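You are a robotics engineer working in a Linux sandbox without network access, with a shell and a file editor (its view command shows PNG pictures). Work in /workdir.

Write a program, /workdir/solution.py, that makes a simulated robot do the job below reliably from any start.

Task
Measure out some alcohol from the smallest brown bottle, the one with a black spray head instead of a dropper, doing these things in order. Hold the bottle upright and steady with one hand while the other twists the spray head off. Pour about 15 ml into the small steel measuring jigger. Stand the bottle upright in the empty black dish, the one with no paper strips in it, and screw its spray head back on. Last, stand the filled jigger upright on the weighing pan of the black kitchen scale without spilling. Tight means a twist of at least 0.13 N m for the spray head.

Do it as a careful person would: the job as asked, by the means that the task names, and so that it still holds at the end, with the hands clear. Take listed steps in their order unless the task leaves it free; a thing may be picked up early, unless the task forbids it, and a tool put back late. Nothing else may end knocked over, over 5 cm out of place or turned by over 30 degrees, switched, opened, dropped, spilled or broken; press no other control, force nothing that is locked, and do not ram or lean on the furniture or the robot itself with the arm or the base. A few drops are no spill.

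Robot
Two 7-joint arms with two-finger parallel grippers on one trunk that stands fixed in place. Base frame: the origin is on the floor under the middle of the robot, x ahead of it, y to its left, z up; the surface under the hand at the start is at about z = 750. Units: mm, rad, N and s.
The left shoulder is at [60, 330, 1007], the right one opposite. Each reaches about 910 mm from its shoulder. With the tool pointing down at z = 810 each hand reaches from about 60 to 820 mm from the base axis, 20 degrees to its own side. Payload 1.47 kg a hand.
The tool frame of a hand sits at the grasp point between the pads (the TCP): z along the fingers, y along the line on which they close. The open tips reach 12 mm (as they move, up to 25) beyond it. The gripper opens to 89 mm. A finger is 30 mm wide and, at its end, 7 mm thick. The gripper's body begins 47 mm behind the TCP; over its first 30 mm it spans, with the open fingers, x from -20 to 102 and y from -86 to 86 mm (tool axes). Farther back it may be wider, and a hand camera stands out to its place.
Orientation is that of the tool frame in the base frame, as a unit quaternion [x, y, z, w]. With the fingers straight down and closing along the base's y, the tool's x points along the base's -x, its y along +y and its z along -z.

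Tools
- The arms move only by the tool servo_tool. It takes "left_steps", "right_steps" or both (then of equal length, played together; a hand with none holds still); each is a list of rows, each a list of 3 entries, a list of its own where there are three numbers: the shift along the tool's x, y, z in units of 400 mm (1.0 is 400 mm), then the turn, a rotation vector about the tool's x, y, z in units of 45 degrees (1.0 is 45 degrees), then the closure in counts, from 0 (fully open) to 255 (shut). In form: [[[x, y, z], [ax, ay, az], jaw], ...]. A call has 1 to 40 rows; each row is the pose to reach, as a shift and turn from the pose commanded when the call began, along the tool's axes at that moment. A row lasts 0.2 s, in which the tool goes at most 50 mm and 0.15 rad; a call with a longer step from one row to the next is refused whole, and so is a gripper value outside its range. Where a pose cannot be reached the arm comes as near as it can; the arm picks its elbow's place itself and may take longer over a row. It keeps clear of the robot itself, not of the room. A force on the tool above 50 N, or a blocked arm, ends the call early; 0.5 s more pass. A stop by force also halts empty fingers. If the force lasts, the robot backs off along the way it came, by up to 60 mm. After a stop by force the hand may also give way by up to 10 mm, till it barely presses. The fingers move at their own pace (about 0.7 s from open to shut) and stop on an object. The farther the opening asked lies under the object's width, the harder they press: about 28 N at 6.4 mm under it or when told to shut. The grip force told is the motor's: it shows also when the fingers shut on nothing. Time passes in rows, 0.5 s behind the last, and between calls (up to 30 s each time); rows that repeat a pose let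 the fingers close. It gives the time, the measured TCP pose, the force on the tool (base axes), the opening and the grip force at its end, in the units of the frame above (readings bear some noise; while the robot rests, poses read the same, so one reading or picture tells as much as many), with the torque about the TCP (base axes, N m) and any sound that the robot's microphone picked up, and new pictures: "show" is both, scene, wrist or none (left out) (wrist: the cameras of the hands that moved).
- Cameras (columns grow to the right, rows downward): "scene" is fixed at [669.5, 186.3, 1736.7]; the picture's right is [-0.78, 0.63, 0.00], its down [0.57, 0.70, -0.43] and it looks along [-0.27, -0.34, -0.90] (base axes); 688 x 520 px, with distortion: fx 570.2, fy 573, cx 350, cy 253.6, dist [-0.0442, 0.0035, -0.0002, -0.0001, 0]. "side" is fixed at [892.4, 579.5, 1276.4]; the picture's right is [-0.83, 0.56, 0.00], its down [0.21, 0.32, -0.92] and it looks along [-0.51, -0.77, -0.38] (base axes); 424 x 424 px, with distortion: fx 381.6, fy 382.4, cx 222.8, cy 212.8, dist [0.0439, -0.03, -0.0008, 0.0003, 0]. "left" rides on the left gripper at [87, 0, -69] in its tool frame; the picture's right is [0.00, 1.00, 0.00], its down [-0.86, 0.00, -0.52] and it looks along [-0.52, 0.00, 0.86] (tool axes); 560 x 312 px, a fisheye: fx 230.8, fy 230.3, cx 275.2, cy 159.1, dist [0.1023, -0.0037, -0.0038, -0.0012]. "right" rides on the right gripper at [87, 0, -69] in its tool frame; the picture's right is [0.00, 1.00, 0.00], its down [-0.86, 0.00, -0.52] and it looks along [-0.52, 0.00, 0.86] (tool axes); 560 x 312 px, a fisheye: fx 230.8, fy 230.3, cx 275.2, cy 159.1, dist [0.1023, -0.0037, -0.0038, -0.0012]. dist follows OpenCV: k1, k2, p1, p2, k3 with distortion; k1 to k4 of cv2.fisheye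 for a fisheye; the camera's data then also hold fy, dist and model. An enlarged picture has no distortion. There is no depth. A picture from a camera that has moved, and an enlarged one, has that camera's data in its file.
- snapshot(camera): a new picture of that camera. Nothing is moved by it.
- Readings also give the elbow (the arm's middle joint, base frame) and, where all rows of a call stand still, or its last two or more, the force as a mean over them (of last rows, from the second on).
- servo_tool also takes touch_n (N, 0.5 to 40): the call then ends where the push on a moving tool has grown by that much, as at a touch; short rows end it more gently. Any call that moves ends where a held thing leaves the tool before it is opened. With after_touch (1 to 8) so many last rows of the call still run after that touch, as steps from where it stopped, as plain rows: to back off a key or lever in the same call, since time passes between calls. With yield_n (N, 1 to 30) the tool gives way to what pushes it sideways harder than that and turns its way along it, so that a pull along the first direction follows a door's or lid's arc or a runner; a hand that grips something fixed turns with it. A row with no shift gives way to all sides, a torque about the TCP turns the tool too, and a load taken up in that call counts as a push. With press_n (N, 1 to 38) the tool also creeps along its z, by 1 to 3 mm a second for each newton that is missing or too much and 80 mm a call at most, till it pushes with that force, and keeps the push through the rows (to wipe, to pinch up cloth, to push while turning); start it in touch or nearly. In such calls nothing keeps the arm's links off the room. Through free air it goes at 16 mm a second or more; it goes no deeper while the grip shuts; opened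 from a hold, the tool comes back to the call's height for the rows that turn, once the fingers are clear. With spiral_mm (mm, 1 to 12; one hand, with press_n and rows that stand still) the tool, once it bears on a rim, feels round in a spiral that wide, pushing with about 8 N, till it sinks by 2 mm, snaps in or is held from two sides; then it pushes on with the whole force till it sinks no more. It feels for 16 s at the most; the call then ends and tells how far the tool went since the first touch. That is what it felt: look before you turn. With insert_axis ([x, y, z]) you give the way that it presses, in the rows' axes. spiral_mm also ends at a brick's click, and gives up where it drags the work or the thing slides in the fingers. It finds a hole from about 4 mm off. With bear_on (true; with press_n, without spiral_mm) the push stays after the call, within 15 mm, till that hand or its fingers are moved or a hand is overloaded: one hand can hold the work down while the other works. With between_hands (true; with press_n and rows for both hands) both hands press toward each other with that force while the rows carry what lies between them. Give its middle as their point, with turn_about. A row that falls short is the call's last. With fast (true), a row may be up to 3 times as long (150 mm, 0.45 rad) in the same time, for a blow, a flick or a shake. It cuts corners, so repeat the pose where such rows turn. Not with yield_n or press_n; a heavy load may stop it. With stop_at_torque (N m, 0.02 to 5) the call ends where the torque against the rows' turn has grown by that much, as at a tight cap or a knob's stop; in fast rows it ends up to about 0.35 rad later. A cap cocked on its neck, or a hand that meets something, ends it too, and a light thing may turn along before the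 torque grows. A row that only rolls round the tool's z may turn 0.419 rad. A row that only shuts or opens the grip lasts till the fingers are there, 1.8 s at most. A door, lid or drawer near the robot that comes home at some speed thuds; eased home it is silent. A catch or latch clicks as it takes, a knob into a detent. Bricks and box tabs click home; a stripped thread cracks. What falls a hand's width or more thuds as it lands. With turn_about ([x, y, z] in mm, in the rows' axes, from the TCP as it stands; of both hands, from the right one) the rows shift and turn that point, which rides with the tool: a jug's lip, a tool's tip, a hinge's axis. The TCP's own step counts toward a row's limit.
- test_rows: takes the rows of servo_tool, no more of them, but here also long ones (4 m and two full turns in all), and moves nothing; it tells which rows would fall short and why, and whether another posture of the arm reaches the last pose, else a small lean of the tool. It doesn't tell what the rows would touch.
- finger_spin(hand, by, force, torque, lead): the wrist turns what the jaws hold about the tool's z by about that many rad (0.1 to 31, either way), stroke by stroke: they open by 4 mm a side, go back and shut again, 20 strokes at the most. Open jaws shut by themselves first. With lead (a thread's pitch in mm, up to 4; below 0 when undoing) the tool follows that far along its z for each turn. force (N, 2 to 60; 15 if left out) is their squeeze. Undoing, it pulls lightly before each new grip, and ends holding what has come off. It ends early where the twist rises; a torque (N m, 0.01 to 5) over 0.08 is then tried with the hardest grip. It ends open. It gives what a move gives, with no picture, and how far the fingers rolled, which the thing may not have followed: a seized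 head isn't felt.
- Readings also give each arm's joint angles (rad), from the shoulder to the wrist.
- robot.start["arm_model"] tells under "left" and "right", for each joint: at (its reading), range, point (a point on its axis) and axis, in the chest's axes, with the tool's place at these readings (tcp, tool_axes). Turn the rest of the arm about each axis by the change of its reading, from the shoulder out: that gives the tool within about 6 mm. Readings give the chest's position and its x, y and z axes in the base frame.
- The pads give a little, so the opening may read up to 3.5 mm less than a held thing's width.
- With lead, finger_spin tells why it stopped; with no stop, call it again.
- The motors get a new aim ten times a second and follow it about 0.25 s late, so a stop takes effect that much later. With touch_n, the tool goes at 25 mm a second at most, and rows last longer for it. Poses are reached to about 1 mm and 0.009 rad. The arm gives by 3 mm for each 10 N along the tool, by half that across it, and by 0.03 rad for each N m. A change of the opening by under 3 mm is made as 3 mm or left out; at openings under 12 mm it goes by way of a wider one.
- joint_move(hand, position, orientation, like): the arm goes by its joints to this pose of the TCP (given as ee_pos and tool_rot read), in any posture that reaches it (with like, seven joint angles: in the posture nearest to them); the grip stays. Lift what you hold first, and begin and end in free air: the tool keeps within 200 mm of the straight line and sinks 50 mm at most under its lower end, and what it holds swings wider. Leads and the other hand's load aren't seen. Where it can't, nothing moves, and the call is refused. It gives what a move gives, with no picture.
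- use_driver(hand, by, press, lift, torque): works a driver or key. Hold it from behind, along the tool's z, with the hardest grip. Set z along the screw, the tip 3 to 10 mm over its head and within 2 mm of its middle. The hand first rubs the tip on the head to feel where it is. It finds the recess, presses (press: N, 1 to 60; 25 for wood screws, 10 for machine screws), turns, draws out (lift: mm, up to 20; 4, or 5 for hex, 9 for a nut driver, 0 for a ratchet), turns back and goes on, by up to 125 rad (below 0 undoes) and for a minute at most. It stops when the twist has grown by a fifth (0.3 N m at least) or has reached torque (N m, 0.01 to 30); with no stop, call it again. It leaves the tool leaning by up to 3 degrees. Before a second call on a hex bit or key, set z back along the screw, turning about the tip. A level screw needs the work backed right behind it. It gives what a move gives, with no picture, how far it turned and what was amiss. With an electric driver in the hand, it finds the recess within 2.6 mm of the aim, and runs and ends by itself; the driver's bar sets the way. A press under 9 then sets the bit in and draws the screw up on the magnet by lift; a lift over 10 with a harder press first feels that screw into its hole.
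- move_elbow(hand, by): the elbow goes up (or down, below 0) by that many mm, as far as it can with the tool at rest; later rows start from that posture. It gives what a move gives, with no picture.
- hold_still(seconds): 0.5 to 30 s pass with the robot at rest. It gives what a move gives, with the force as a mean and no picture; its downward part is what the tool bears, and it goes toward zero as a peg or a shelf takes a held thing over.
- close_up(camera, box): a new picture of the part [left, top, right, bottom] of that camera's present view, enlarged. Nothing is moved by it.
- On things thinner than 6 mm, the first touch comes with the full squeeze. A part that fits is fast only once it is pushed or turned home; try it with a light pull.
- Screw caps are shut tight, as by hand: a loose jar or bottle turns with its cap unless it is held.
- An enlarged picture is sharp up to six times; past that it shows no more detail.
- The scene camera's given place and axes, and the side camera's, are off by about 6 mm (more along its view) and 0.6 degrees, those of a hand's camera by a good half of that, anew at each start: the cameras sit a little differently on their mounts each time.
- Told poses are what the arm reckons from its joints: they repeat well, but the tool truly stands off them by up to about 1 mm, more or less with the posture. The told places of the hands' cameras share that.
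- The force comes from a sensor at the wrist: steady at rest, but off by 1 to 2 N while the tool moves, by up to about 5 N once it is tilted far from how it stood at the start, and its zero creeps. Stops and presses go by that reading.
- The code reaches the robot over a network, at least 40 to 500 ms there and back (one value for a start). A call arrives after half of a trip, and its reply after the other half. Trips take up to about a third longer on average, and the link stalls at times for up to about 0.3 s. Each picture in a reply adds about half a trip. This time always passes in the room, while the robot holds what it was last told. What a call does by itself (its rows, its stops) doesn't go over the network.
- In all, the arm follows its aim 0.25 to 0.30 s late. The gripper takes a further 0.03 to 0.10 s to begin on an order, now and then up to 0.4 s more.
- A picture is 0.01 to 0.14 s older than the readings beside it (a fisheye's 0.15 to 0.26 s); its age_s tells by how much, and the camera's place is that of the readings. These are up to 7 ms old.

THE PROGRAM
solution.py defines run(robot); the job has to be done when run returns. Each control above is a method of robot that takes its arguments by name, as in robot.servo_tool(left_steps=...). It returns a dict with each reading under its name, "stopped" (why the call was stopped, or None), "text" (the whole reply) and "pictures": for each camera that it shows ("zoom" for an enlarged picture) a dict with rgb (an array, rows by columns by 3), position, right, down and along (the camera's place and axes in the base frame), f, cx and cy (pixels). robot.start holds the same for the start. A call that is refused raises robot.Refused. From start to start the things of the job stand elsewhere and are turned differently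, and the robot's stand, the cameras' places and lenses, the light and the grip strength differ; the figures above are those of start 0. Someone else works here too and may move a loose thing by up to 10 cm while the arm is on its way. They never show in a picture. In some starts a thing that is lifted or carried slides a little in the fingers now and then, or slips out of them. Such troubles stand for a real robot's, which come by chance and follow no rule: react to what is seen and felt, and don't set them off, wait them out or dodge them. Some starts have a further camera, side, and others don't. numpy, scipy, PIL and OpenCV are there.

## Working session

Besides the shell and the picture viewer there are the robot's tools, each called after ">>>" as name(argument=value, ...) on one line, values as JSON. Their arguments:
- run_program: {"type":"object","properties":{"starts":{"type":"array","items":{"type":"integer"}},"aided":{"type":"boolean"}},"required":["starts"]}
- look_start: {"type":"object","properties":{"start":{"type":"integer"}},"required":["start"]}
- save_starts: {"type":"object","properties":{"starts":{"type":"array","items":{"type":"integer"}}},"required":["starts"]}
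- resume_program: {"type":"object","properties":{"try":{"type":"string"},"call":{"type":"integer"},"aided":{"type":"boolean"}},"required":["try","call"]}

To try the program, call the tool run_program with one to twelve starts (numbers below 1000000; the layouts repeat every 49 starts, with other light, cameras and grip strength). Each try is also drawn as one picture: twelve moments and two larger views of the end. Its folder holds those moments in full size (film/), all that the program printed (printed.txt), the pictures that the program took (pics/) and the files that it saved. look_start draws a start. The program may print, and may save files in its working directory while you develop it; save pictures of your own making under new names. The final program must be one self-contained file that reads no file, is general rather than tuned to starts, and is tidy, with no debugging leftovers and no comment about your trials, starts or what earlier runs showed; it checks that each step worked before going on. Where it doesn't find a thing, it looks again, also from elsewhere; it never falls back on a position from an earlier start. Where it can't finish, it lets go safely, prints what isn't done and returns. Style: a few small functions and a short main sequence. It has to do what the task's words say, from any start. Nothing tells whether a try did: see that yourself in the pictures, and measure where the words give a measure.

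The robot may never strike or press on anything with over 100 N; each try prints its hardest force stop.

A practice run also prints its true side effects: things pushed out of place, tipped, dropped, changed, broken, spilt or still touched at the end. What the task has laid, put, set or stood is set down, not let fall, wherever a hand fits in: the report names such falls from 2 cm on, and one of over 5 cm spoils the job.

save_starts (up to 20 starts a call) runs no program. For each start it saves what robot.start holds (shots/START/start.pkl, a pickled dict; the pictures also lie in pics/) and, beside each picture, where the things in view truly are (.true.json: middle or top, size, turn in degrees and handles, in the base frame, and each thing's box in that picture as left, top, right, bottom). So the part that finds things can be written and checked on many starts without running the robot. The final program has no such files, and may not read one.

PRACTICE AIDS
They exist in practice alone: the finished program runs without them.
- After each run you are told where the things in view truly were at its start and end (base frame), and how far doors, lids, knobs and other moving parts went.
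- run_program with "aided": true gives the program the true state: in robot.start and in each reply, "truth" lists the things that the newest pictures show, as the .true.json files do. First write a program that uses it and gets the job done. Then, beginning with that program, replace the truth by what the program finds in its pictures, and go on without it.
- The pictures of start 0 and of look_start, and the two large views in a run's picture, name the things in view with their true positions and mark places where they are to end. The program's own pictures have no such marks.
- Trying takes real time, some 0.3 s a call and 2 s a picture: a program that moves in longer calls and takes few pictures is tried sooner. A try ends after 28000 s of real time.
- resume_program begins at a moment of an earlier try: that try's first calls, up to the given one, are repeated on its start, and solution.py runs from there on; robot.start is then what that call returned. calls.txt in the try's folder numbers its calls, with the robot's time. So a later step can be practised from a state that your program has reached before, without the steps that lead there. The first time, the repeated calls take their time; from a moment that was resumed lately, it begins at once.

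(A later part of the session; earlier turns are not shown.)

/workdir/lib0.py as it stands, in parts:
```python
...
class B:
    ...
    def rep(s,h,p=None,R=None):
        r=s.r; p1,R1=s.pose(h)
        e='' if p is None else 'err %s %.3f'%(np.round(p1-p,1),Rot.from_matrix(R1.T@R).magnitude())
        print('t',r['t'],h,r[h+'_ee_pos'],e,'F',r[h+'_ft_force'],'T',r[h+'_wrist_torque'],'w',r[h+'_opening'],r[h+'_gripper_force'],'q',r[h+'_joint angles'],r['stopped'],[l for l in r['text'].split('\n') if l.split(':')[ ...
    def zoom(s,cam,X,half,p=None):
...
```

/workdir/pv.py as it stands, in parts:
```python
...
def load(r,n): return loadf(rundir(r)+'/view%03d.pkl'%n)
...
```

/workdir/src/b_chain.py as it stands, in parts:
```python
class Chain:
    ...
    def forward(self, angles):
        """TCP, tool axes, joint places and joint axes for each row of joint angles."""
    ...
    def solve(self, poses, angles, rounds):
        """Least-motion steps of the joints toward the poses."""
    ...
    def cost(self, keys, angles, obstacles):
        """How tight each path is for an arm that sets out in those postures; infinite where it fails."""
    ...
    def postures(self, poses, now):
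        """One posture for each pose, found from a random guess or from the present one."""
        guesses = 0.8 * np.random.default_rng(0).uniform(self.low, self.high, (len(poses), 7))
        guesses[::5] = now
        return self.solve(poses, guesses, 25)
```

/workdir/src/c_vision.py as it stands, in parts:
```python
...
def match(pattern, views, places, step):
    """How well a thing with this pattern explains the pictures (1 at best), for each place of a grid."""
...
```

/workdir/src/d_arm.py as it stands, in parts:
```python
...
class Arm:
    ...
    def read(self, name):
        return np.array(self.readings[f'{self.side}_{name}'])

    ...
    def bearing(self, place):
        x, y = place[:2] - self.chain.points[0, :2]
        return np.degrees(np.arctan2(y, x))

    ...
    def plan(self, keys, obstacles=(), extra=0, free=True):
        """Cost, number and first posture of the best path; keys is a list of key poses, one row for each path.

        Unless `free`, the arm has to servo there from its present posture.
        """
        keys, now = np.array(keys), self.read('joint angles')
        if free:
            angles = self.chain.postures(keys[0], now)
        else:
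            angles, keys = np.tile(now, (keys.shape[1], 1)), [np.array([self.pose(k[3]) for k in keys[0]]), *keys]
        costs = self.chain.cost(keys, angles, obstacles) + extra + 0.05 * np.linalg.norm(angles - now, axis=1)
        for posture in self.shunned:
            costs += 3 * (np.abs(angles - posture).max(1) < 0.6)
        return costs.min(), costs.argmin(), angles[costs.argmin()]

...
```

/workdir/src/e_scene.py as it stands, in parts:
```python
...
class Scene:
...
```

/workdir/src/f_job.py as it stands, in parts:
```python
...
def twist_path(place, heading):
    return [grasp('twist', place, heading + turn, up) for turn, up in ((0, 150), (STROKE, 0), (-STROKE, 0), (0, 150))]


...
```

View /workdir/v/a.png

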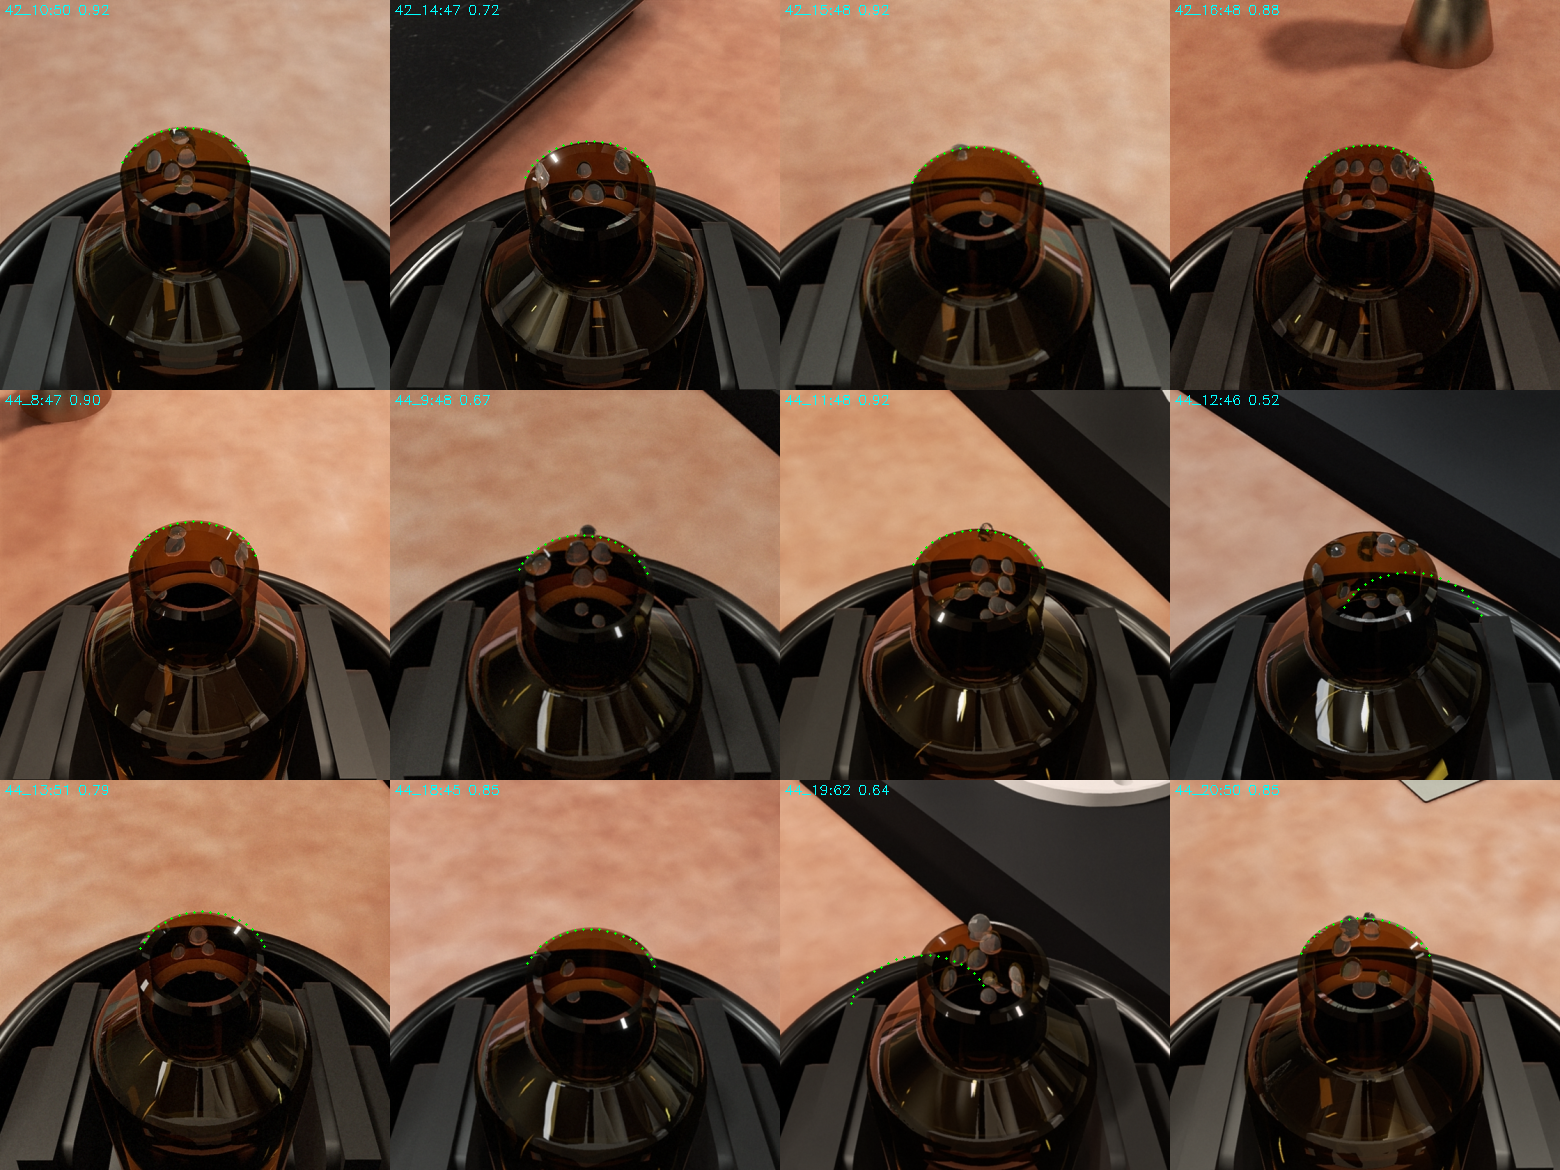

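```bash
cd /workdir && cat > t18.py <<'E'
import re,glob,numpy as np,pickle
s=pickle.load(open('shots/0/start.pkl','rb'))
print(s['arm_model']['left']['range'],s['arm_model']['right']['range'])
for d in sorted(glob.glob('runs/044_*'),key=lambda d:int(d.split('start')[1])):
    last={}
    print(d)
    for l in open(d+'/log.txt'):
        m=re.match(r'(\d+) \S+ (\w) (\w+) \[(.*?)\].* w (\S+) q \[(.*?)\]',l)
        if not m: continue
        q=np.array(m[6].split(),float); side=m[2]
        if m[3]=='joint' and side in last:
            dq=q-last[side]
            if abs(dq[4])>1.5 or q[5]*last[side][5]<0 or abs(q[5])<0.5: print('  ',m[1],side,' '.join(m[4].split()),'w',m[5],last[side],'->',q)
        last[side]=q
E
python t18.py
```

```text
[[-3.05433, 3.05433], [-2.02458, 2.05949], [-3.05433, 3.05433], [-0.05236, 3.15905], [-3.05433, 3.05433], [-1.65806, 3.10669], [-3.05433, 3.05433]] [[-3.05433, 3.05433], [-2.02458, 2.05949], [-3.05433, 3.05433], [-0.05236, 3.15905], [-3.05433, 3.05433], [-1.65806, 3.10669], [-3.05433, 3.05433]]
runs/044_start7
   10 l 539.8 189.3 1029.1 -0.3 34.9 w 88.8 [ 0.4 -0.4 -0.   2.1 -0.1  1.2  0.4] -> [ 0.2 -0.3 -0.   2.5 -1.5  0.2  1.6]
   11 r 539.9 -189.9 1029.9 -0. 35. w 88.8 [ 0.5 -0.4 -0.1  2.1 -0.1  1.2  0.5] -> [ 0.2 -0.3 -0.   2.5 -1.5  0.2  1.6]
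   17 l 695.6 12.4 1008.8 -20.7 30.3 w 88.8 [ 0.2 -0.3 -0.   2.5 -1.5  0.2  1.6] -> [ 0.3  0.4  0.1  1.7 -1.8  0.   1.8]
   34 l 691.2 -35.3 997.1 -57.3 15. w 88.8 [ 0.5 -0.2  0.3  2.4 -1.7  0.4  2. ] -> [ 0.5  0.5 -0.1  1.7  2.   0.6 -2.3]
   45 l 568.8 -68.2 980.3 -30.4 44.8 w 88.5 [ 0.5  0.6 -0.1  1.5  2.   0.6 -2.1] -> [ 0.3  0.5  0.7  1.5  2.1 -0.6 -2.1]
   50 l 690. -38.7 997.5 -57.4 15.3 w 88.5 [ 0.1  0.4  0.7  1.7  2.3 -0.6 -2.2] -> [ 0.5  0.5 -0.1  1.7  2.   0.6 -2.3]
   213 l 412.5 -154.2 1002. -96.2 15.3 w 88.8 [-0.7 -0.4 -0.   2.1  0.4  1.4 -1.5] -> [-1.3 -0.7  1.7  2.2  2.1  1.5 -2.1]
   259 l 446.3 -25.7 1008.1 -24.8 29.8 w 88.8 [-1.3 -0.7  1.7  2.2  2.1  1.6 -2.1] -> [-0.6 -0.7  1.5  2.3  2.1  0.  -1.3]
runs/044_start8
   11 l 540.1 189.9 1029.2 0.3 34.9 w 88.7 [ 0.2 -0.4  0.1  2.1 -0.   1.2  0.4] -> [ 0.2 -0.3  0.1  2.5 -1.4  0.2  1.6]
   12 r 539.4 -189.9 1030.1 0.1 35.1 w 88.7 [ 0.5 -0.4 -0.1  2.1 -0.1  1.2  0.4] -> [ 0.2 -0.3  0.   2.5 -1.4  0.2  1.6]
   18 l 726.5 -38.3 1008.2 -22.8 30. w 88.7 [ 0.2 -0.3  0.1  2.5 -1.4  0.2  1.6] -> [ 0.2  0.6  0.2  1.5 -1.5  0.1  1.4]
runs/044_start9
   11 l 540. 190. 1030.1 0.2 34.9 w 88.9 [ 0.2 -0.4  0.1  2.1 -0.   1.2  0.4] -> [ 0.2 -0.3  0.1  2.5 -1.4  0.2  1.6]
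   12 r 539.8 -190.6 1029.8 0.2 35. w 88.9 [ 0.5 -0.4 -0.1  2.1 -0.1  1.2  0.4] -> [ 0.2 -0.3 -0.   2.5 -1.5  0.2  1.6]
   18 r 671.2 83.1 1008. 46.1 30.1 w 88.9 [ 0.2 -0.3 -0.   2.5 -1.5  0.2  1.6] -> [ 0.3  0.7  0.2  1.3 -2.2 -0.4  2. ]
   35 r 670.8 -177.5 997.8 32.2 15.1 w 88.9 [ 0.1 -0.3  0.7  2.5 -1.2  0.7  2. ] -> [ 0.7  0.2 -0.5  2.1  2.4  0.6 -2.5]
   53 l 593.5 43.5 996.7 -55.6 15. w 88.9 [ 0.8 -1.1 -0.9  2.1 -0.6  1.5 -0.6] -> [ 0.7  0.1 -0.3  2.2  2.1  0.8 -2.4]
   143 r 469.9 -322.3 1449.3 172.6 -167.7 w 22.0 [ 0.7 -0.9 -0.9  2.1 -0.4  1.4 -0.8] -> [-0.3 -0.8  0.1  2.1 -1.5  0.  -1.2]
   174 r 399.8 -520.1 1100.4 40.2 64.9 w 88.9 [ 1.9  0.6 -2.   2.1 -2.6 -1.3 -1.8] -> [ 0.7 -1.  -0.9  2.1 -0.4  1.4 -0.8]
runs/044_start11
   10 l 539.6 190.1 1030. 0.1 34.9 w 88.8 [ 0.8 -0.4 -0.3  2.1 -0.3  1.2  0.6] -> [ 0.6 -0.3 -0.3  2.5 -1.5  0.3  1.6]
   11 r 540.2 -190.5 1029.9 0.1 34.9 w 88.8 [ 0.8 -0.4 -0.3  2.1 -0.3  1.2  0.6] -> [ 0.6 -0.3 -0.3  2.5 -1.5  0.3  1.6]
   17 r 673.2 119.9 1008.6 30.4 29.9 w 88.8 [ 0.6 -0.3 -0.3  2.5 -1.5  0.3  1.6] -> [ 0.2  0.6  0.4  1.5 -1.6  0.2  1.4]
   35 l 688.3 -40. 996.9 -57.5 15.1 w 88.8 [ 1.  -1.3 -0.9  2.1 -0.7  1.6 -0.5] -> [ 0.5  0.5 -0.1  1.7  2.   0.7 -2.3]
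   144 r 440.3 -337.3 1444.7 174.9 -166.3 w 21.2 [ 0.7 -1.  -0.9  2.1 -0.4  1.4 -0.8] -> [-0.2 -0.8 -0.   2.2 -1.5  0.  -1.1]
   180 r 400. -519.6 1100. 39.8 64.9 w 88.8 [ 2.1  0.7 -2.3  2.3 -2.6 -1.3 -1.8] -> [ 0.7 -1.  -0.9  2.1 -0.4  1.4 -0.7]
   187 r 493.1 -104. 1008. 83.3 29.9 w 88.8 [ 0.7 -1.  -0.9  2.1 -0.4  1.4 -0.7] -> [-0.2 -0.1  0.3  2.3  1.3  1.1 -2.1]
runs/044_start12
   9 l 539.4 190.1 1029.9 0. 35. w 88.7 [-0.  -0.4  0.3  2.1  0.1  1.2  0.3] -> [-0.3 -0.4  0.5  2.5 -1.2  0.   1.5]
   10 r 540.2 -189.9 1030.1 0. 35. w 88.7 [ 0.8 -0.4 -0.3  2.1 -0.3  1.2  0.6] -> [ 0.6 -0.3 -0.3  2.5 -1.5  0.3  1.6]
   16 r 674.2 119. 1009. 30.5 30.3 w 88.7 [ 0.6 -0.3 -0.3  2.5 -1.5  0.3  1.6] -> [ 0.2  0.6  0.4  1.5 -1.6  0.2  1.4]
   34 l 689.9 -39.8 997.6 -57.8 15.1 w 88.7 [ 0.8 -1.  -0.9  2.1 -0.5  1.4 -0.7] -> [ 0.5  0.5 -0.1  1.7  2.   0.7 -2.3]
   141 r 441.2 -192.1 1478.3 -161.6 -157.7 w 21.8 [ 0.7 -1.  -0.9  2.1 -0.4  1.4 -0.8] -> [-0.1 -0.8  0.2  2.1 -1.5  0.  -0.7]
runs/044_start13
   14 l 540.2 190.2 1030.1 0.3 35. w 89.0 [ 0.2 -0.4  0.1  2.1 -0.   1.2  0.4] -> [ 0.2 -0.3  0.1  2.5 -1.4  0.2  1.6]
   15 r 539.8 -190.5 1029.7 0.1 35. w 89.0 [ 0.5 -0.4 -0.1  2.1 -0.1  1.2  0.4] -> [ 0.2 -0.3 -0.   2.5 -1.5  0.2  1.6]
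   21 r 679.4 88.7 1008.7 47.6 30.3 w 89.0 [ 0.2 -0.3 -0.   2.5 -1.5  0.2  1.6] -> [-0.3  0.9  1.   1.6 -1.4  0.1  0.7]
   38 r 658. -149.9 997.3 4.3 14.9 w 89.0 [-1.3  0.6  1.4  2.2 -2.3 -0.5  1.3] -> [-1.6 -1.1  1.6  2.3 -0.3 -0.8  1.3]
   56 l 439.6 -120.3 997.4 -71.2 14.9 w 89.0 [ 0.8 -1.1 -0.9  2.1 -0.6  1.5 -0.6] -> [ 1.4  0.  -0.6  2.3  2.3  0.7 -2.5]
   146 r 659.7 -292.4 1079.6 160.7 143.2 w 21.8 [-2.   1.4  2.3  2.  -0.8  1.7 -0.4] -> [-1.6  0.4  1.7  2.1 -1.8  0.2 -1. ]
   147 r 318.3 -253.8 998.6 -104.4 90. w 21.8 [-1.6  0.4  1.7  2.1 -1.8  0.2 -1. ] -> [-1.2 -1.5  0.8  2.5  0.9  1.9  1.1]
   183 l 399.6 520.6 1100.1 -39.9 65. w 89.0 [ 1.1  0.1 -0.3  2.2  1.8  1.  -2.3] -> [-0.2 -0.4 -0.4  2.1  0.2  1.3 -1.4]
runs/044_start17
   10 l 540. 189.6 1029.6 0. 35.1 w 88.8 [ 0.5 -0.4 -0.1  2.1 -0.1  1.2  0.4] -> [ 0.2 -0.3  0.   2.5 -1.4  0.2  1.6]
   11 r 539.9 -190.4 1030.1 0.2 34.8 w 88.8 [ 0.4 -0.4  0.   2.1 -0.1  1.2  0.4] -> [ 0.2 -0.3  0.1  2.5 -1.5  0.2  1.6]
   17 r 672.7 190.1 1008.3 34.9 30.1 w 88.8 [ 0.2 -0.3  0.1  2.5 -1.5  0.2  1.6] -> [ 0.3  0.8  0.5  1.3 -1.4  0.2  1.2]
   71 l 685.8 9.5 997.1 -54.2 14.7 w 88.8 [ 0.8 -1.1 -0.9  2.1 -0.6  1.5 -0.6] -> [ 0.5  0.4 -0.2  1.8  2.1  0.7 -2.3]
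   179 r 320.2 -224. 997.7 -117.6 90.1 w 0.0 [ 0.1 -0.5 -0.6  2.1  0.1  1.3 -1.3] -> [-1.1 -0.5  1.1  2.1 -2.6 -1.3 -1.3]
   187 r 400.1 -520.2 1100.3 39.9 65.3 w 88.3 [-1.  -0.4  1.1  2.1 -2.8 -1.2 -1.8] -> [-0.7 -0.4 -0.   2.1  0.4  1.4 -1.5]
   196 r 312.7 -312.8 979.8 12.7 73.4 w 88.3 [-0.8 -0.5 -0.5  2.5  0.4  1.4 -2.1] -> [ 1.1 -0.7 -0.6  2.5  2.6 -1.1 -2.6]
   200 r 369.9 -562.9 1026.8 28. 98. w 88.3 [ 1.1 -0.7 -0.6  2.5  2.6 -1.1 -2.6] -> [ 1.   0.9 -2.1  2.1  0.7  1.6 -1.8]
   223 r 320.5 -223.8 997.5 -117.6 89.9 w 88.8 [ 1.1  0.7 -2.3  2.   0.9  1.8 -1.9] -> [-1.2  0.6  2.   2.2  2.6 -1.3  0. ]
   257 r 399.9 -520.1 1099.2 39.9 65. w 88.8 [-1.1  0.7  2.1  2.2  2.5 -1.4 -0.2] -> [-2.5  0.9  2.2  2.1 -0.4  1.4 -0.8]
runs/044_start18
   8 l 539.9 190.1 1029.6 -0. 34.9 w 88.8 [ 0.4 -0.4 -0.   2.1 -0.1  1.2  0.4] -> [ 0.2 -0.3  0.   2.5 -1.5  0.2  1.6]
   9 r 540.2 -189.7 1030.4 0.1 35.1 w 88.8 [ 0.5 -0.4 -0.1  2.1 -0.2  1.2  0.5] -> [ 0.6 -0.3 -0.3  2.5 -1.5  0.3  1.6]
   15 r 674.9 118.4 1008.4 30.4 30.2 w 88.8 [ 0.6 -0.3 -0.3  2.5 -1.5  0.3  1.6] -> [ 0.2  0.6  0.4  1.5 -1.6  0.2  1.4]
   33 l 692.8 -40.3 997.7 -57.2 15. w 88.8 [ 0.9 -1.1 -0.9  2.1 -0.6  1.5 -0.6] -> [ 0.5  0.5 -0.1  1.7  2.1  0.7 -2.3]
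runs/044_start19
   12 l 539.9 189.8 1028.8 0.2 35.1 w 88.7 [ 0.3 -0.4  0.1  2.1 -0.1  1.2  0.4] -> [ 0.2 -0.3  0.   2.5 -1.4  0.2  1.6]
   13 r 539.7 -189.5 1029.8 0.2 34.8 w 88.7 [ 0.5 -0.4 -0.1  2.1 -0.1  1.2  0.4] -> [ 0.2 -0.3  0.   2.5 -1.5  0.2  1.6]
   20 l 640. 149.7 990. -15.1 30.1 w 88.7 [ 0.2 -0.3  0.   2.5 -1.4  0.2  1.6] -> [-0.3  0.2  0.6  2.  -2.6  0.1  2.5]
   21 r 640.5 -150.5 990.6 15. 30. w 88.7 [ 0.2 -0.3  0.   2.5 -1.5  0.2  1.6] -> [-0.4  0.2  0.6  2.  -2.6  0.1  2.5]
   28 l 379.7 300.5 1049.9 -39.9 55. w 88.7 [-0.3  0.2  0.6  2.  -2.6  0.1  2.5] -> [-0.4 -0.4  0.   2.3 -2.5 -1.   1.8]
   29 r 380.3 -299.8 1050.2 39.8 55.1 w 88.7 [-0.4  0.2  0.6  2.  -2.6  0.1  2.5] -> [-0.4 -0.4 -0.   2.3 -2.5 -1.   1.8]
   33 r 400. -520.2 1100.2 40. 65.1 w 88.7 [-0.4 -0.4 -0.   2.3 -2.5 -1.   1.8] -> [ 0.8 -1.1 -0.9  2.1 -0.6  1.5 -0.7]
   34 l 697.8 73.1 1008.7 -8.9 29.9 w 88.7 [-0.4 -0.4  0.   2.3 -2.5 -1.   1.8] -> [-0.1  0.4  0.5  1.8 -1.8  0.3  1.8]
   51 l 686. 6.3 997.1 -54.5 15.1 w 88.7 [-0.1 -0.2  0.8  2.4 -1.9  0.1  2.2] -> [ 0.5  0.4 -0.1  1.8  2.1  0.7 -2.3]
   160 r 598. -246.8 1257.6 -46.3 85.6 w 21.6 [ 0.7 -1.  -0.9  2.1 -0.4  1.4 -0.8] -> [ 1.3 -0.8 -0.9  2.2  1.1  0.  -0.2]
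   161 r 500.2 -290.1 1475.9 22.4 -17. w 21.6 [ 1.3 -0.8 -0.9  2.2  1.1  0.  -0.2] -> [ 0.9 -0.7 -0.5  2.2  0.2 -0.3 -0.3]
   176 r 400. -519.6 1100.1 39.9 65.2 w 88.7 [-0.4 -0.4  0.8  2.2 -2.9 -1.2 -1.3] -> [ 0.5 -0.8 -0.9  2.1 -0.2  1.3 -0.9]
   183 r 284.6 -418.2 980.1 -7.1 73.7 w 88.7 [ 0.5 -0.8 -0.9  2.1 -0.2  1.3 -0.9] -> [ 1.4  0.8 -2.5  2.5 -2.4 -1.2  1.8]
   205 r 399.7 -520. 1099.8 40.3 65. w 88.7 [ 2.   0.2 -1.9  2.2 -2.1 -1.1  1.2] -> [ 0.8 -1.1 -0.9  2.1 -0.6  1.4 -0.7]
runs/044_start20
   13 l 539.5 189.6 1029.7 0. 34.9 w 88.8 [-0.  -0.4  0.3  2.1  0.1  1.2  0.3] -> [-0.3 -0.4  0.5  2.5 -1.3  0.   1.5]
   14 r 539.6 -189.5 1029.3 -0. 35. w 88.8 [ 0.5 -0.4 -0.1  2.1 -0.1  1.2  0.4] -> [ 0.2 -0.3  0.   2.5 -1.5  0.2  1.6]
   20 r 677.8 26.6 1007.8 47.5 30. w 88.8 [ 0.2 -0.3  0.   2.5 -1.5  0.2  1.6] -> [ 0.   0.7  0.4  1.4 -2.3 -0.4  1.9]
   182 r 533. -145.4 1008.2 81.5 30.2 w 88.8 [ 0.7 -0.9 -0.9  2.1 -0.4  1.4 -0.8] -> [ 1.4  0.6 -1.7  2.2  1.6  1.7 -2.2]
```

```bash
cd /workdir && cat > t19.py <<'E'
from pv import *
import json
class R:
    start=pickle.load(open('shots/0/start.pkl','rb'))
scene=Scene(R)
L,Rt=scene.arms
homeq=np.array([0.7,-1.0,-0.9,2.1,-0.4,1.4,-0.8])
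for arm in scene.arms:
    q=arm.chain.solve(arm.home[None],homeq[None],30)[0]
    arm.readings[arm.side+'_joint angles']=q; arm.readings[arm.side+'_ee_pos']=arm.home[:3]
    print(q)
def study(arm,place,h):
    keys=np.repeat(np.array(twist_path(place,h))[:,None],300,1); now=arm.read('joint angles')
    ang=arm.chain.postures(keys[0],now)
    c=arm.chain.cost(keys,ang,())
    mid=arm.chain.forward((ang+now)/2)[0]
    wide=np.linalg.norm(mid-(keys[0][:,:3]+arm.home[:3])/2,axis=1)
    ok=wide<200
    b=np.argmin(np.where(ok,c,np.inf))
    return c.min(),c[ok].min() if ok.any() else np.inf, ang[b]
for p in ([253,-188],[273,-96],[320,-224],[408,-264],[298,15],[445,-123]):
    place=np.array([*p,755,0.]); print(p,'bearing L',L.bearing(place))
    for h in range(-150,-20,15):
        a,b,q=study(Rt,place,h); print('   R twist h',h,'any %.2f narrow %.2f'%(a,b),q)
E
python t19.py; grep -H "# bring bottle" runs/04[24]_*/log.txt | awk 'NR%1==0' | cut -c1-130 | tail -70
```

```text
[ 0.71 -0.96 -0.93  2.11 -0.42  1.38 -0.77]
[ 0.71 -0.96 -0.94  2.11 -0.42  1.38 -0.77]
[253, -188] bearing L -69.5688850470943
   R twist h -150 any 0.18 narrow inf [ 1.57 -1.12 -0.61  2.59 -0.54  1.58 -2.4 ]
   R twist h -135 any 0.18 narrow inf [-0.36 -1.15  0.63  2.59  0.57  1.62  2.31]
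   R twist h -120 any 0.17 narrow inf [-0.25 -1.09  0.59  2.6   0.51  1.56  2.13]
   R twist h -105 any 0.21 narrow inf [-0.15 -1.03  0.53  2.61  0.45  1.51  1.95]
   R twist h -90 any 0.16 narrow inf [-0.04 -0.99  0.47  2.61  0.39  1.47  1.76]
   R twist h -75 any 0.20 narrow inf [ 0.05 -0.95  0.41  2.62  0.33  1.44  1.57]
   R twist h -60 any 0.18 narrow inf [ 0.15 -0.92  0.35  2.62  0.28  1.42  1.37]
   R twist h -45 any 0.23 narrow inf [ 0.23 -0.9   0.29  2.63  0.23  1.4   1.16]
   R twist h -30 any 0.19 narrow inf [ 0.31 -0.89  0.23  2.63  0.18  1.39  0.95]
[273, -96] bearing L -63.44032769818907
   R twist h -150 any 0.06 narrow 0.16 [ 2.37 -1.34 -0.89  2.35 -0.91  1.84 -1.9 ]
   R twist h -135 any 0.07 narrow 0.21 [-0.72  1.4   2.26  2.35 -0.94  1.9  -2.13]
   R twist h -120 any 0.06 narrow 0.18 [ 2.42  1.36 -2.25  2.35  0.92  1.86  1.98]
   R twist h -105 any 0.07 narrow 0.19 [-0.7  -1.32  0.9   2.36  0.9   1.83  1.74]
   R twist h -90 any 0.05 narrow 0.16 [ 2.36  1.42 -2.26  2.34  0.95  1.93  1.42]
   R twist h -75 any 0.12 narrow 0.17 [ 2.39  1.39 -2.26  2.35  0.93  1.89  1.18]
   R twist h -60 any 0.06 narrow 0.18 [ 2.41  1.36 -2.25  2.35  0.92  1.86  0.94]
   R twist h -45 any 0.16 narrow 0.16 [ 2.37  1.42 -2.26  2.34  0.95  1.92  0.64]
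   R twist h -30 any 0.10 narrow 0.19 [ 2.45  1.31 -2.25  2.36  0.89  1.82  0.44]
[320, -224] bearing L -64.86265068558541
   R twist h -150 any 0.06 narrow 0.65 [-1.11 -1.41  0.82  2.44  0.86  1.89  2.03]
   R twist h -135 any 0.09 narrow 0.62 [ 2.01  1.44 -2.33  2.44  0.87  1.92  1.75]
   R twist h -120 any 0.10 narrow 0.62 [ 1.98  1.47 -2.33  2.43  0.89  1.95  1.46]
   R twist h -105 any 0.12 narrow 0.64 [ 1.95  1.5  -2.34  2.43  0.9   1.98  1.18]
   R twist h -90 any 0.16 narrow 0.64 [ 2.03  1.41 -2.33  2.44  0.86  1.89  0.98]
   R twist h -75 any 0.22 narrow 0.69 [-1.04 -1.35  0.82  2.45  0.83  1.83  0.77]
   R twist h -60 any 0.08 narrow 0.62 [ 1.98  1.47 -2.33  2.43  0.89  1.95  0.42]
   R twist h -45 any 0.10 narrow 0.65 [ 2.06  1.39 -2.32  2.44  0.85  1.87  0.21]
   R twist h -30 any 0.09 narrow 0.62 [ 1.99  1.46 -2.33  2.43  0.88  1.94 -0.1 ]
[408, -264] bearing L -59.63993553074134
   R twist h -150 any 0.00 narrow 0.00 [ 1.67  1.34 -2.18  2.25  0.98  1.86  1.88]
   R twist h -135 any 0.00 narrow 0.00 [ 1.62  1.4  -2.2   2.24  1.02  1.93  1.58]
   R twist h -120 any 0.00 narrow 0.00 [ 1.66  1.35 -2.18  2.24  0.99  1.88  1.35]
   R twist h -105 any 0.00 narrow 0.00 [ 1.6   1.43 -2.21  2.23  1.03  1.95  1.05]
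   R twist h -90 any 0.00 narrow 0.00 [ 1.6   1.43 -2.2   2.23  1.03  1.95  0.79]
   R twist h -75 any 0.00 narrow 0.00 [ 1.64  1.38 -2.19  2.24  1.01  1.91  0.55]
   R twist h -60 any 0.00 narrow 0.00 [ 1.62  1.4  -2.2   2.24  1.02  1.93  0.27]
   R twist h -45 any 0.00 narrow 0.00 [ 1.79 -1.26 -0.98  2.25 -0.94  1.79  1.85]
   R twist h -30 any 0.00 narrow 0.00 [ 1.83 -1.31 -0.97  2.25 -0.97  1.84  1.62]
[298, 15] bearing L -52.9356735407293
   R twist h -150 any 0.00 narrow 0.00 [-0.47  1.1   2.01  2.06 -0.95  1.69 -1.92]
   R twist h -135 any 0.01 narrow 0.01 [-0.35  1.3   2.07  2.04 -1.08  1.87 -2.09]
   R twist h -120 any 0.12 narrow 0.13 [ 2.23  1.39 -2.11  2.04  1.14  1.95  2.16]
   R twist h -105 any 0.00 narrow 0.00 [ 2.31  1.25 -2.06  2.05  1.05  1.82  1.95]
   R twist h -90 any 0.00 narrow 0.00 [-0.52 -0.72  1.17  2.11  0.67  1.41  1.98]
   R twist h -75 any 0.00 narrow 0.00 [-0.52 -0.73  1.17  2.11  0.67  1.41  1.72]
   R twist h -60 any 0.00 narrow 0.00 [-0.5  -0.7   1.17  2.11  0.65  1.39  1.48]
   R twist h -45 any 0.00 narrow 0.00 [ 0.38 -0.22  0.54  2.15  0.12  1.18  1.65]
   R twist h -30 any 0.00 narrow 0.00 [ 0.47 -0.21  0.46  2.15  0.1   1.18  1.41]
[445, -123] bearing L -49.645375556276775
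   R twist h -150 any 0.14 narrow 0.33 [ 1.56  1.6  -2.23  1.96  1.32  2.19  2.15]
   R twist h -135 any 0.00 narrow 0.00 [ 1.9   1.03 -1.95  2.01  0.92  1.64  2.12]
   R twist h -120 any 0.00 narrow 0.00 [ 1.96  0.9  -1.92  2.02  0.83  1.54  1.92]
   R twist h -105 any 0.00 narrow 0.00 [ 1.76  1.31 -2.05  1.98  1.12  1.88  1.47]
   R twist h -90 any 0.00 narrow 0.00 [-1.   -0.58  1.24  2.06  0.56  1.33  1.61]
   R twist h -75 any 0.00 narrow 0.00 [ 0.43 -0.13  0.06  2.09  0.01  1.18  1.79]
   R twist h -60 any 0.00 narrow 0.00 [ 0.49 -0.13  0.    2.09  0.    1.18  1.54]
   R twist h -45 any 0.00 narrow 0.00 [ 0.56 -0.13 -0.07  2.09 -0.01  1.18  1.29]
   R twist h -30 any 0.00 narrow 0.00 [ 0.64 -0.13 -0.14  2.09 -0.02  1.18  1.03]
runs/042_start10/log.txt:# bring bottle 0.12 [ 582.4 -211.4  932.1   10.7   15. ] | true [725, -143, 890, 0, -49]
runs/042_start10/log.txt:# bring bottle 0.98 [404.4 -23.5 930.3   1.3  45. ] | true [595, -210, 893, 0, -37]
runs/042_start10/log.txt:# bring bottle 0.89 [ 272.6 -108.9  935.3   -4.8   45. ] | true [578, -20, 870, 1, -49]
runs/042_start11/log.txt:# bring bottle 0.17 [ 582.6 -142.7  932.1 -109.9   15. ] | true [725, -94, 890, 0, -50]
runs/042_start11/log.txt:# bring bottle 0.92 [460.9 122.  930.3 -78.3  45. ] | true [579, -154, 891, 0, -91]
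runs/042_start11/log.txt:# bring bottle 0.83 [ 343.3  -84.   935.3 -111.7   45. ] | true [497, -44, 869, 1, -65]
runs/042_start12/log.txt:# bring bottle 0.14 [ 619.2 -102.3  932.1  -84.4   15. ] | true [725, -94, 890, 0, -49]
runs/042_start12/log.txt:# bring bottle 1.12 [465.2 120.9 930.3 -78.1  45. ] | true [621, -113, 890, 0, -76]
runs/042_start12/log.txt:# bring bottle 0.98 [ 399.7   24.4  935.3 -136.7   45. ] | true [500, -45, 869, 0, -71]
runs/042_start13/log.txt:# bring bottle 0.06 [636.7 -57.  932.1  64.9  15. ] | true [724, -145, 890, 0, -50]
runs/042_start13/log.txt:# bring bottle 0.97 [454.9 105.8 930.3 -71.7  45. ] | true [642, -48, 891, 0, -27]
runs/042_start13/log.txt:# bring bottle 0.87 [ 388.7  -98.5  935.3 -114.8   45. ] | true [508, -57, 869, 0, -40]
runs/042_start14/log.txt:# bring bottle 0.11 [ 442.3 -169.7  932.1   -2.2   15. ] | true [726, -95, 890, 0, -51]
runs/042_start14/log.txt:# bring bottle 1.55 [324.8 -30.1 930.3  -6.2  45. ] | true [449, -171, 891, 0, -77]
runs/042_start14/log.txt:# bring bottle 1.33 [146.5 -83.4 935.3  32.9  45. ] | true [496, -52, 870, 0, -63]
runs/042_start15/log.txt:# bring bottle 0.13 [ 602.7 -162.4  932.1   18.2   15. ] | true [724, -145, 890, 0, -50]
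runs/042_start15/log.txt:# bring bottle 1.10 [355.7 -39.9 930.3  -3.8  45. ] | true [611, -161, 892, 0, -33]
runs/042_start15/log.txt:# bring bottle 1.02 [203.9 -78.3 935.3 -14.7  45. ] | true [526, -50, 869, 0, -51]
runs/042_start16/log.txt:# bring bottle 0.09 [ 492.3 -179.9  932.1   -0.9   15. ] | true [725, -93, 890, 0, -50]
runs/042_start16/log.txt:# bring bottle 1.37 [326.  -33.8 930.3  -4.8  45. ] | true [501, -180, 891, 0, -75]
runs/042_start16/log.txt:# bring bottle 1.29 [ 169.8 -133.9  935.3   20.6   45. ] | true [497, -49, 871, 0, -70]
runs/042_start7/log.txt:# bring bottle 0.18 [ 582.6 -142.7  932.1 -109.9   15. ] | true [726, -95, 890, 0, -50]
runs/042_start7/log.txt:# bring bottle 0.92 [460.6 122.9 930.3 -78.2  45. ] | true [581, -150, 892, 0, -91]
runs/042_start7/log.txt:# bring bottle 0.81 [409.7 -39.1 935.3 -90.4  45. ] | true [495, -43, 870, 0, -69]
runs/042_start8/log.txt:# bring bottle 0.10 [ 482.3 -190.3  932.1    2.    15. ] | true [725, -145, 889, 1, -50]
runs/042_start8/log.txt:# bring bottle 1.30 [334.5 -44.6 930.3  -5.2  45. ] | true [491, -191, 889, 2, -69]
runs/042_start8/log.txt:# bring bottle 1.14 [157.3 -56.2 935.3 -10.5  45. ] | true [506, -59, 866, 8, -80]
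runs/042_start9/log.txt:# bring bottle 0.11 [629.  -17.7 932.1  82.7  15. ] | true [724, -144, 890, 0, -49]
runs/042_start9/log.txt:# bring bottle 0.97 [468.4 111.3 930.3 -76.3  45. ] | true [633, -10, 891, 0, -9]
runs/042_start9/log.txt:# bring bottle 0.86 [ 399.6  -71.5  935.3 -116.1   45. ] | true [509, -55, 870, 0, -30]
runs/044_start11/log.txt:# bring bottle 0.14 [618.8 -92.4 932.1 -81.3  15. ] | true [724, -95, 890, 0, -49]
runs/044_start11/log.txt:# bring bottle 0.96 [456.8 119.8 930.3 -76.4  45. ] | true [619, -101, 891, 0, -73]
runs/044_start11/log.txt:# bring bottle 0.86 [ 368.8  -96.6  935.3 -121.    45. ] | true [498, -45, 870, 0, -78]
runs/044_start12/log.txt:# bring bottle 0.29 [607.6  27.4 932.1 -72.2  15. ] | true [725, -93, 890, 0, -49]
runs/044_start12/log.txt:# bring bottle 1.14 [464.9 120.9 930.3 -78.1  45. ] | true [610, 20, 890, 0, -64]
runs/044_start12/log.txt:# bring bottle 1.00 [ 400.3   23.8  935.3 -137.    45. ] | true [500, -48, 868, 1, -63]
runs/044_start13/log.txt:# bring bottle 0.17 [ 454.7 -174.4  932.1  -46.6   15. ] | true [725, -144, 890, 0, -49]
runs/044_start13/log.txt:# bring bottle 0.93 [473.9 111.9 930.3 -78.1  45. ] | true [464, -180, 890, 0, -100]
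runs/044_start13/log.txt:# bring bottle 0.82 [ 359.4  -88.1  935.3 -104.6   45. ] | true [526, -64, 870, 0, -107]
runs/044_start17/log.txt:# bring bottle 0.17 [617.1  17.2 932.1 -67.8  15. ] | true [725, -43, 890, 0, -49]
runs/044_start17/log.txt:# bring bottle 0.97 [463.5 118.4 930.3 -76.   45. ] | true [621, 8, 891, 0, -58]
runs/044_start17/log.txt:# bring bottle 0.87 [ 397.4  -69.3  935.3 -117.5   45. ] | true [507, -47, 869, 0, -69]
runs/044_start18/log.txt:# bring bottle 0.28 [607.7  27.4 932.1 -72.6  15. ] | true [725, -94, 890, 0, -49]
runs/044_start18/log.txt:# bring bottle 0.99 [457.5 118.4 930.3 -75.5  45. ] | true [610, 20, 891, 0, -65]
runs/044_start18/log.txt:# bring bottle 0.88 [ 438.2   -9.4  935.3 -114.    45. ] | true [501, -43, 870, 0, -86]
runs/044_start19/log.txt:# bring bottle 0.08 [619.  -92.3 932.1 -82.3  15. ] | true [725, -43, 890, 0, -49]
runs/044_start19/log.txt:# bring bottle 1.01 [460.9 120.7 930.3 -77.3  45. ] | true [620, -100, 891, 0, -77]
runs/044_start19/log.txt:# bring bottle 0.89 [ 367.3  -57.8  935.3 -130.8   45. ] | true [500, -46, 870, 1, -74]
runs/044_start20/log.txt:# bring bottle 0.66 [ 413.1 -106.5  932.1  -27.1   15. ] | true [725, -195, 890, 0, -50]
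runs/044_start20/log.txt:# bring bottle 1.01 [365.2 -96.3 930.3   1.7  45. ] | true [421, -111, 891, 0, -73]
runs/044_start20/log.txt:# bring bottle 0.84 [ 260.1 -164.8  935.3  -34.4   45. ] | true [536, -90, 869, 0, -58]
runs/044_start7/log.txt:# bring bottle 0.13 [618.8 -92.4 932.1 -81.3  15. ] | true [725, -93, 890, 1, -44]
runs/044_start7/log.txt:# bring bottle 1.03 [462.4 121.5 930.3 -78.2  45. ] | true [620, -100, 891, 0, -64]
runs/044_start7/log.txt:# bring bottle 0.97 [427.9 -40.2 935.3 -96.3  45. ] | true [497, -43, 869, 0, -66]
runs/044_start8/log.txt:# bring bottle 0.10 [ 492.3 -190.3  932.1    1.9   15. ] | true [725, -144, 890, 0, -54]
runs/044_start8/log.txt:# bring bottle 1.30 [335.4 -44.5 930.3  -5.1  45. ] | true [500, -190, 891, 0, -69]
runs/044_start8/log.txt:# bring bottle 1.13 [157.3 -56.2 935.3 -10.5  45. ] | true [511, -59, 865, 1, -80]
runs/044_start9/log.txt:# bring bottle 0.11 [629.  -17.7 932.1  82.7  15. ] | true [724, -144, 890, 0, -49]
runs/044_start9/log.txt:# bring bottle 0.97 [469.  110.7 930.3 -76.3  45. ] | true [633, -10, 890, 1, 2]
runs/044_start9/log.txt:# bring bottle 0.86 [ 399.6  -72.1  935.3 -116.2   45. ] | true [510, -54, 871, 0, -19]
```

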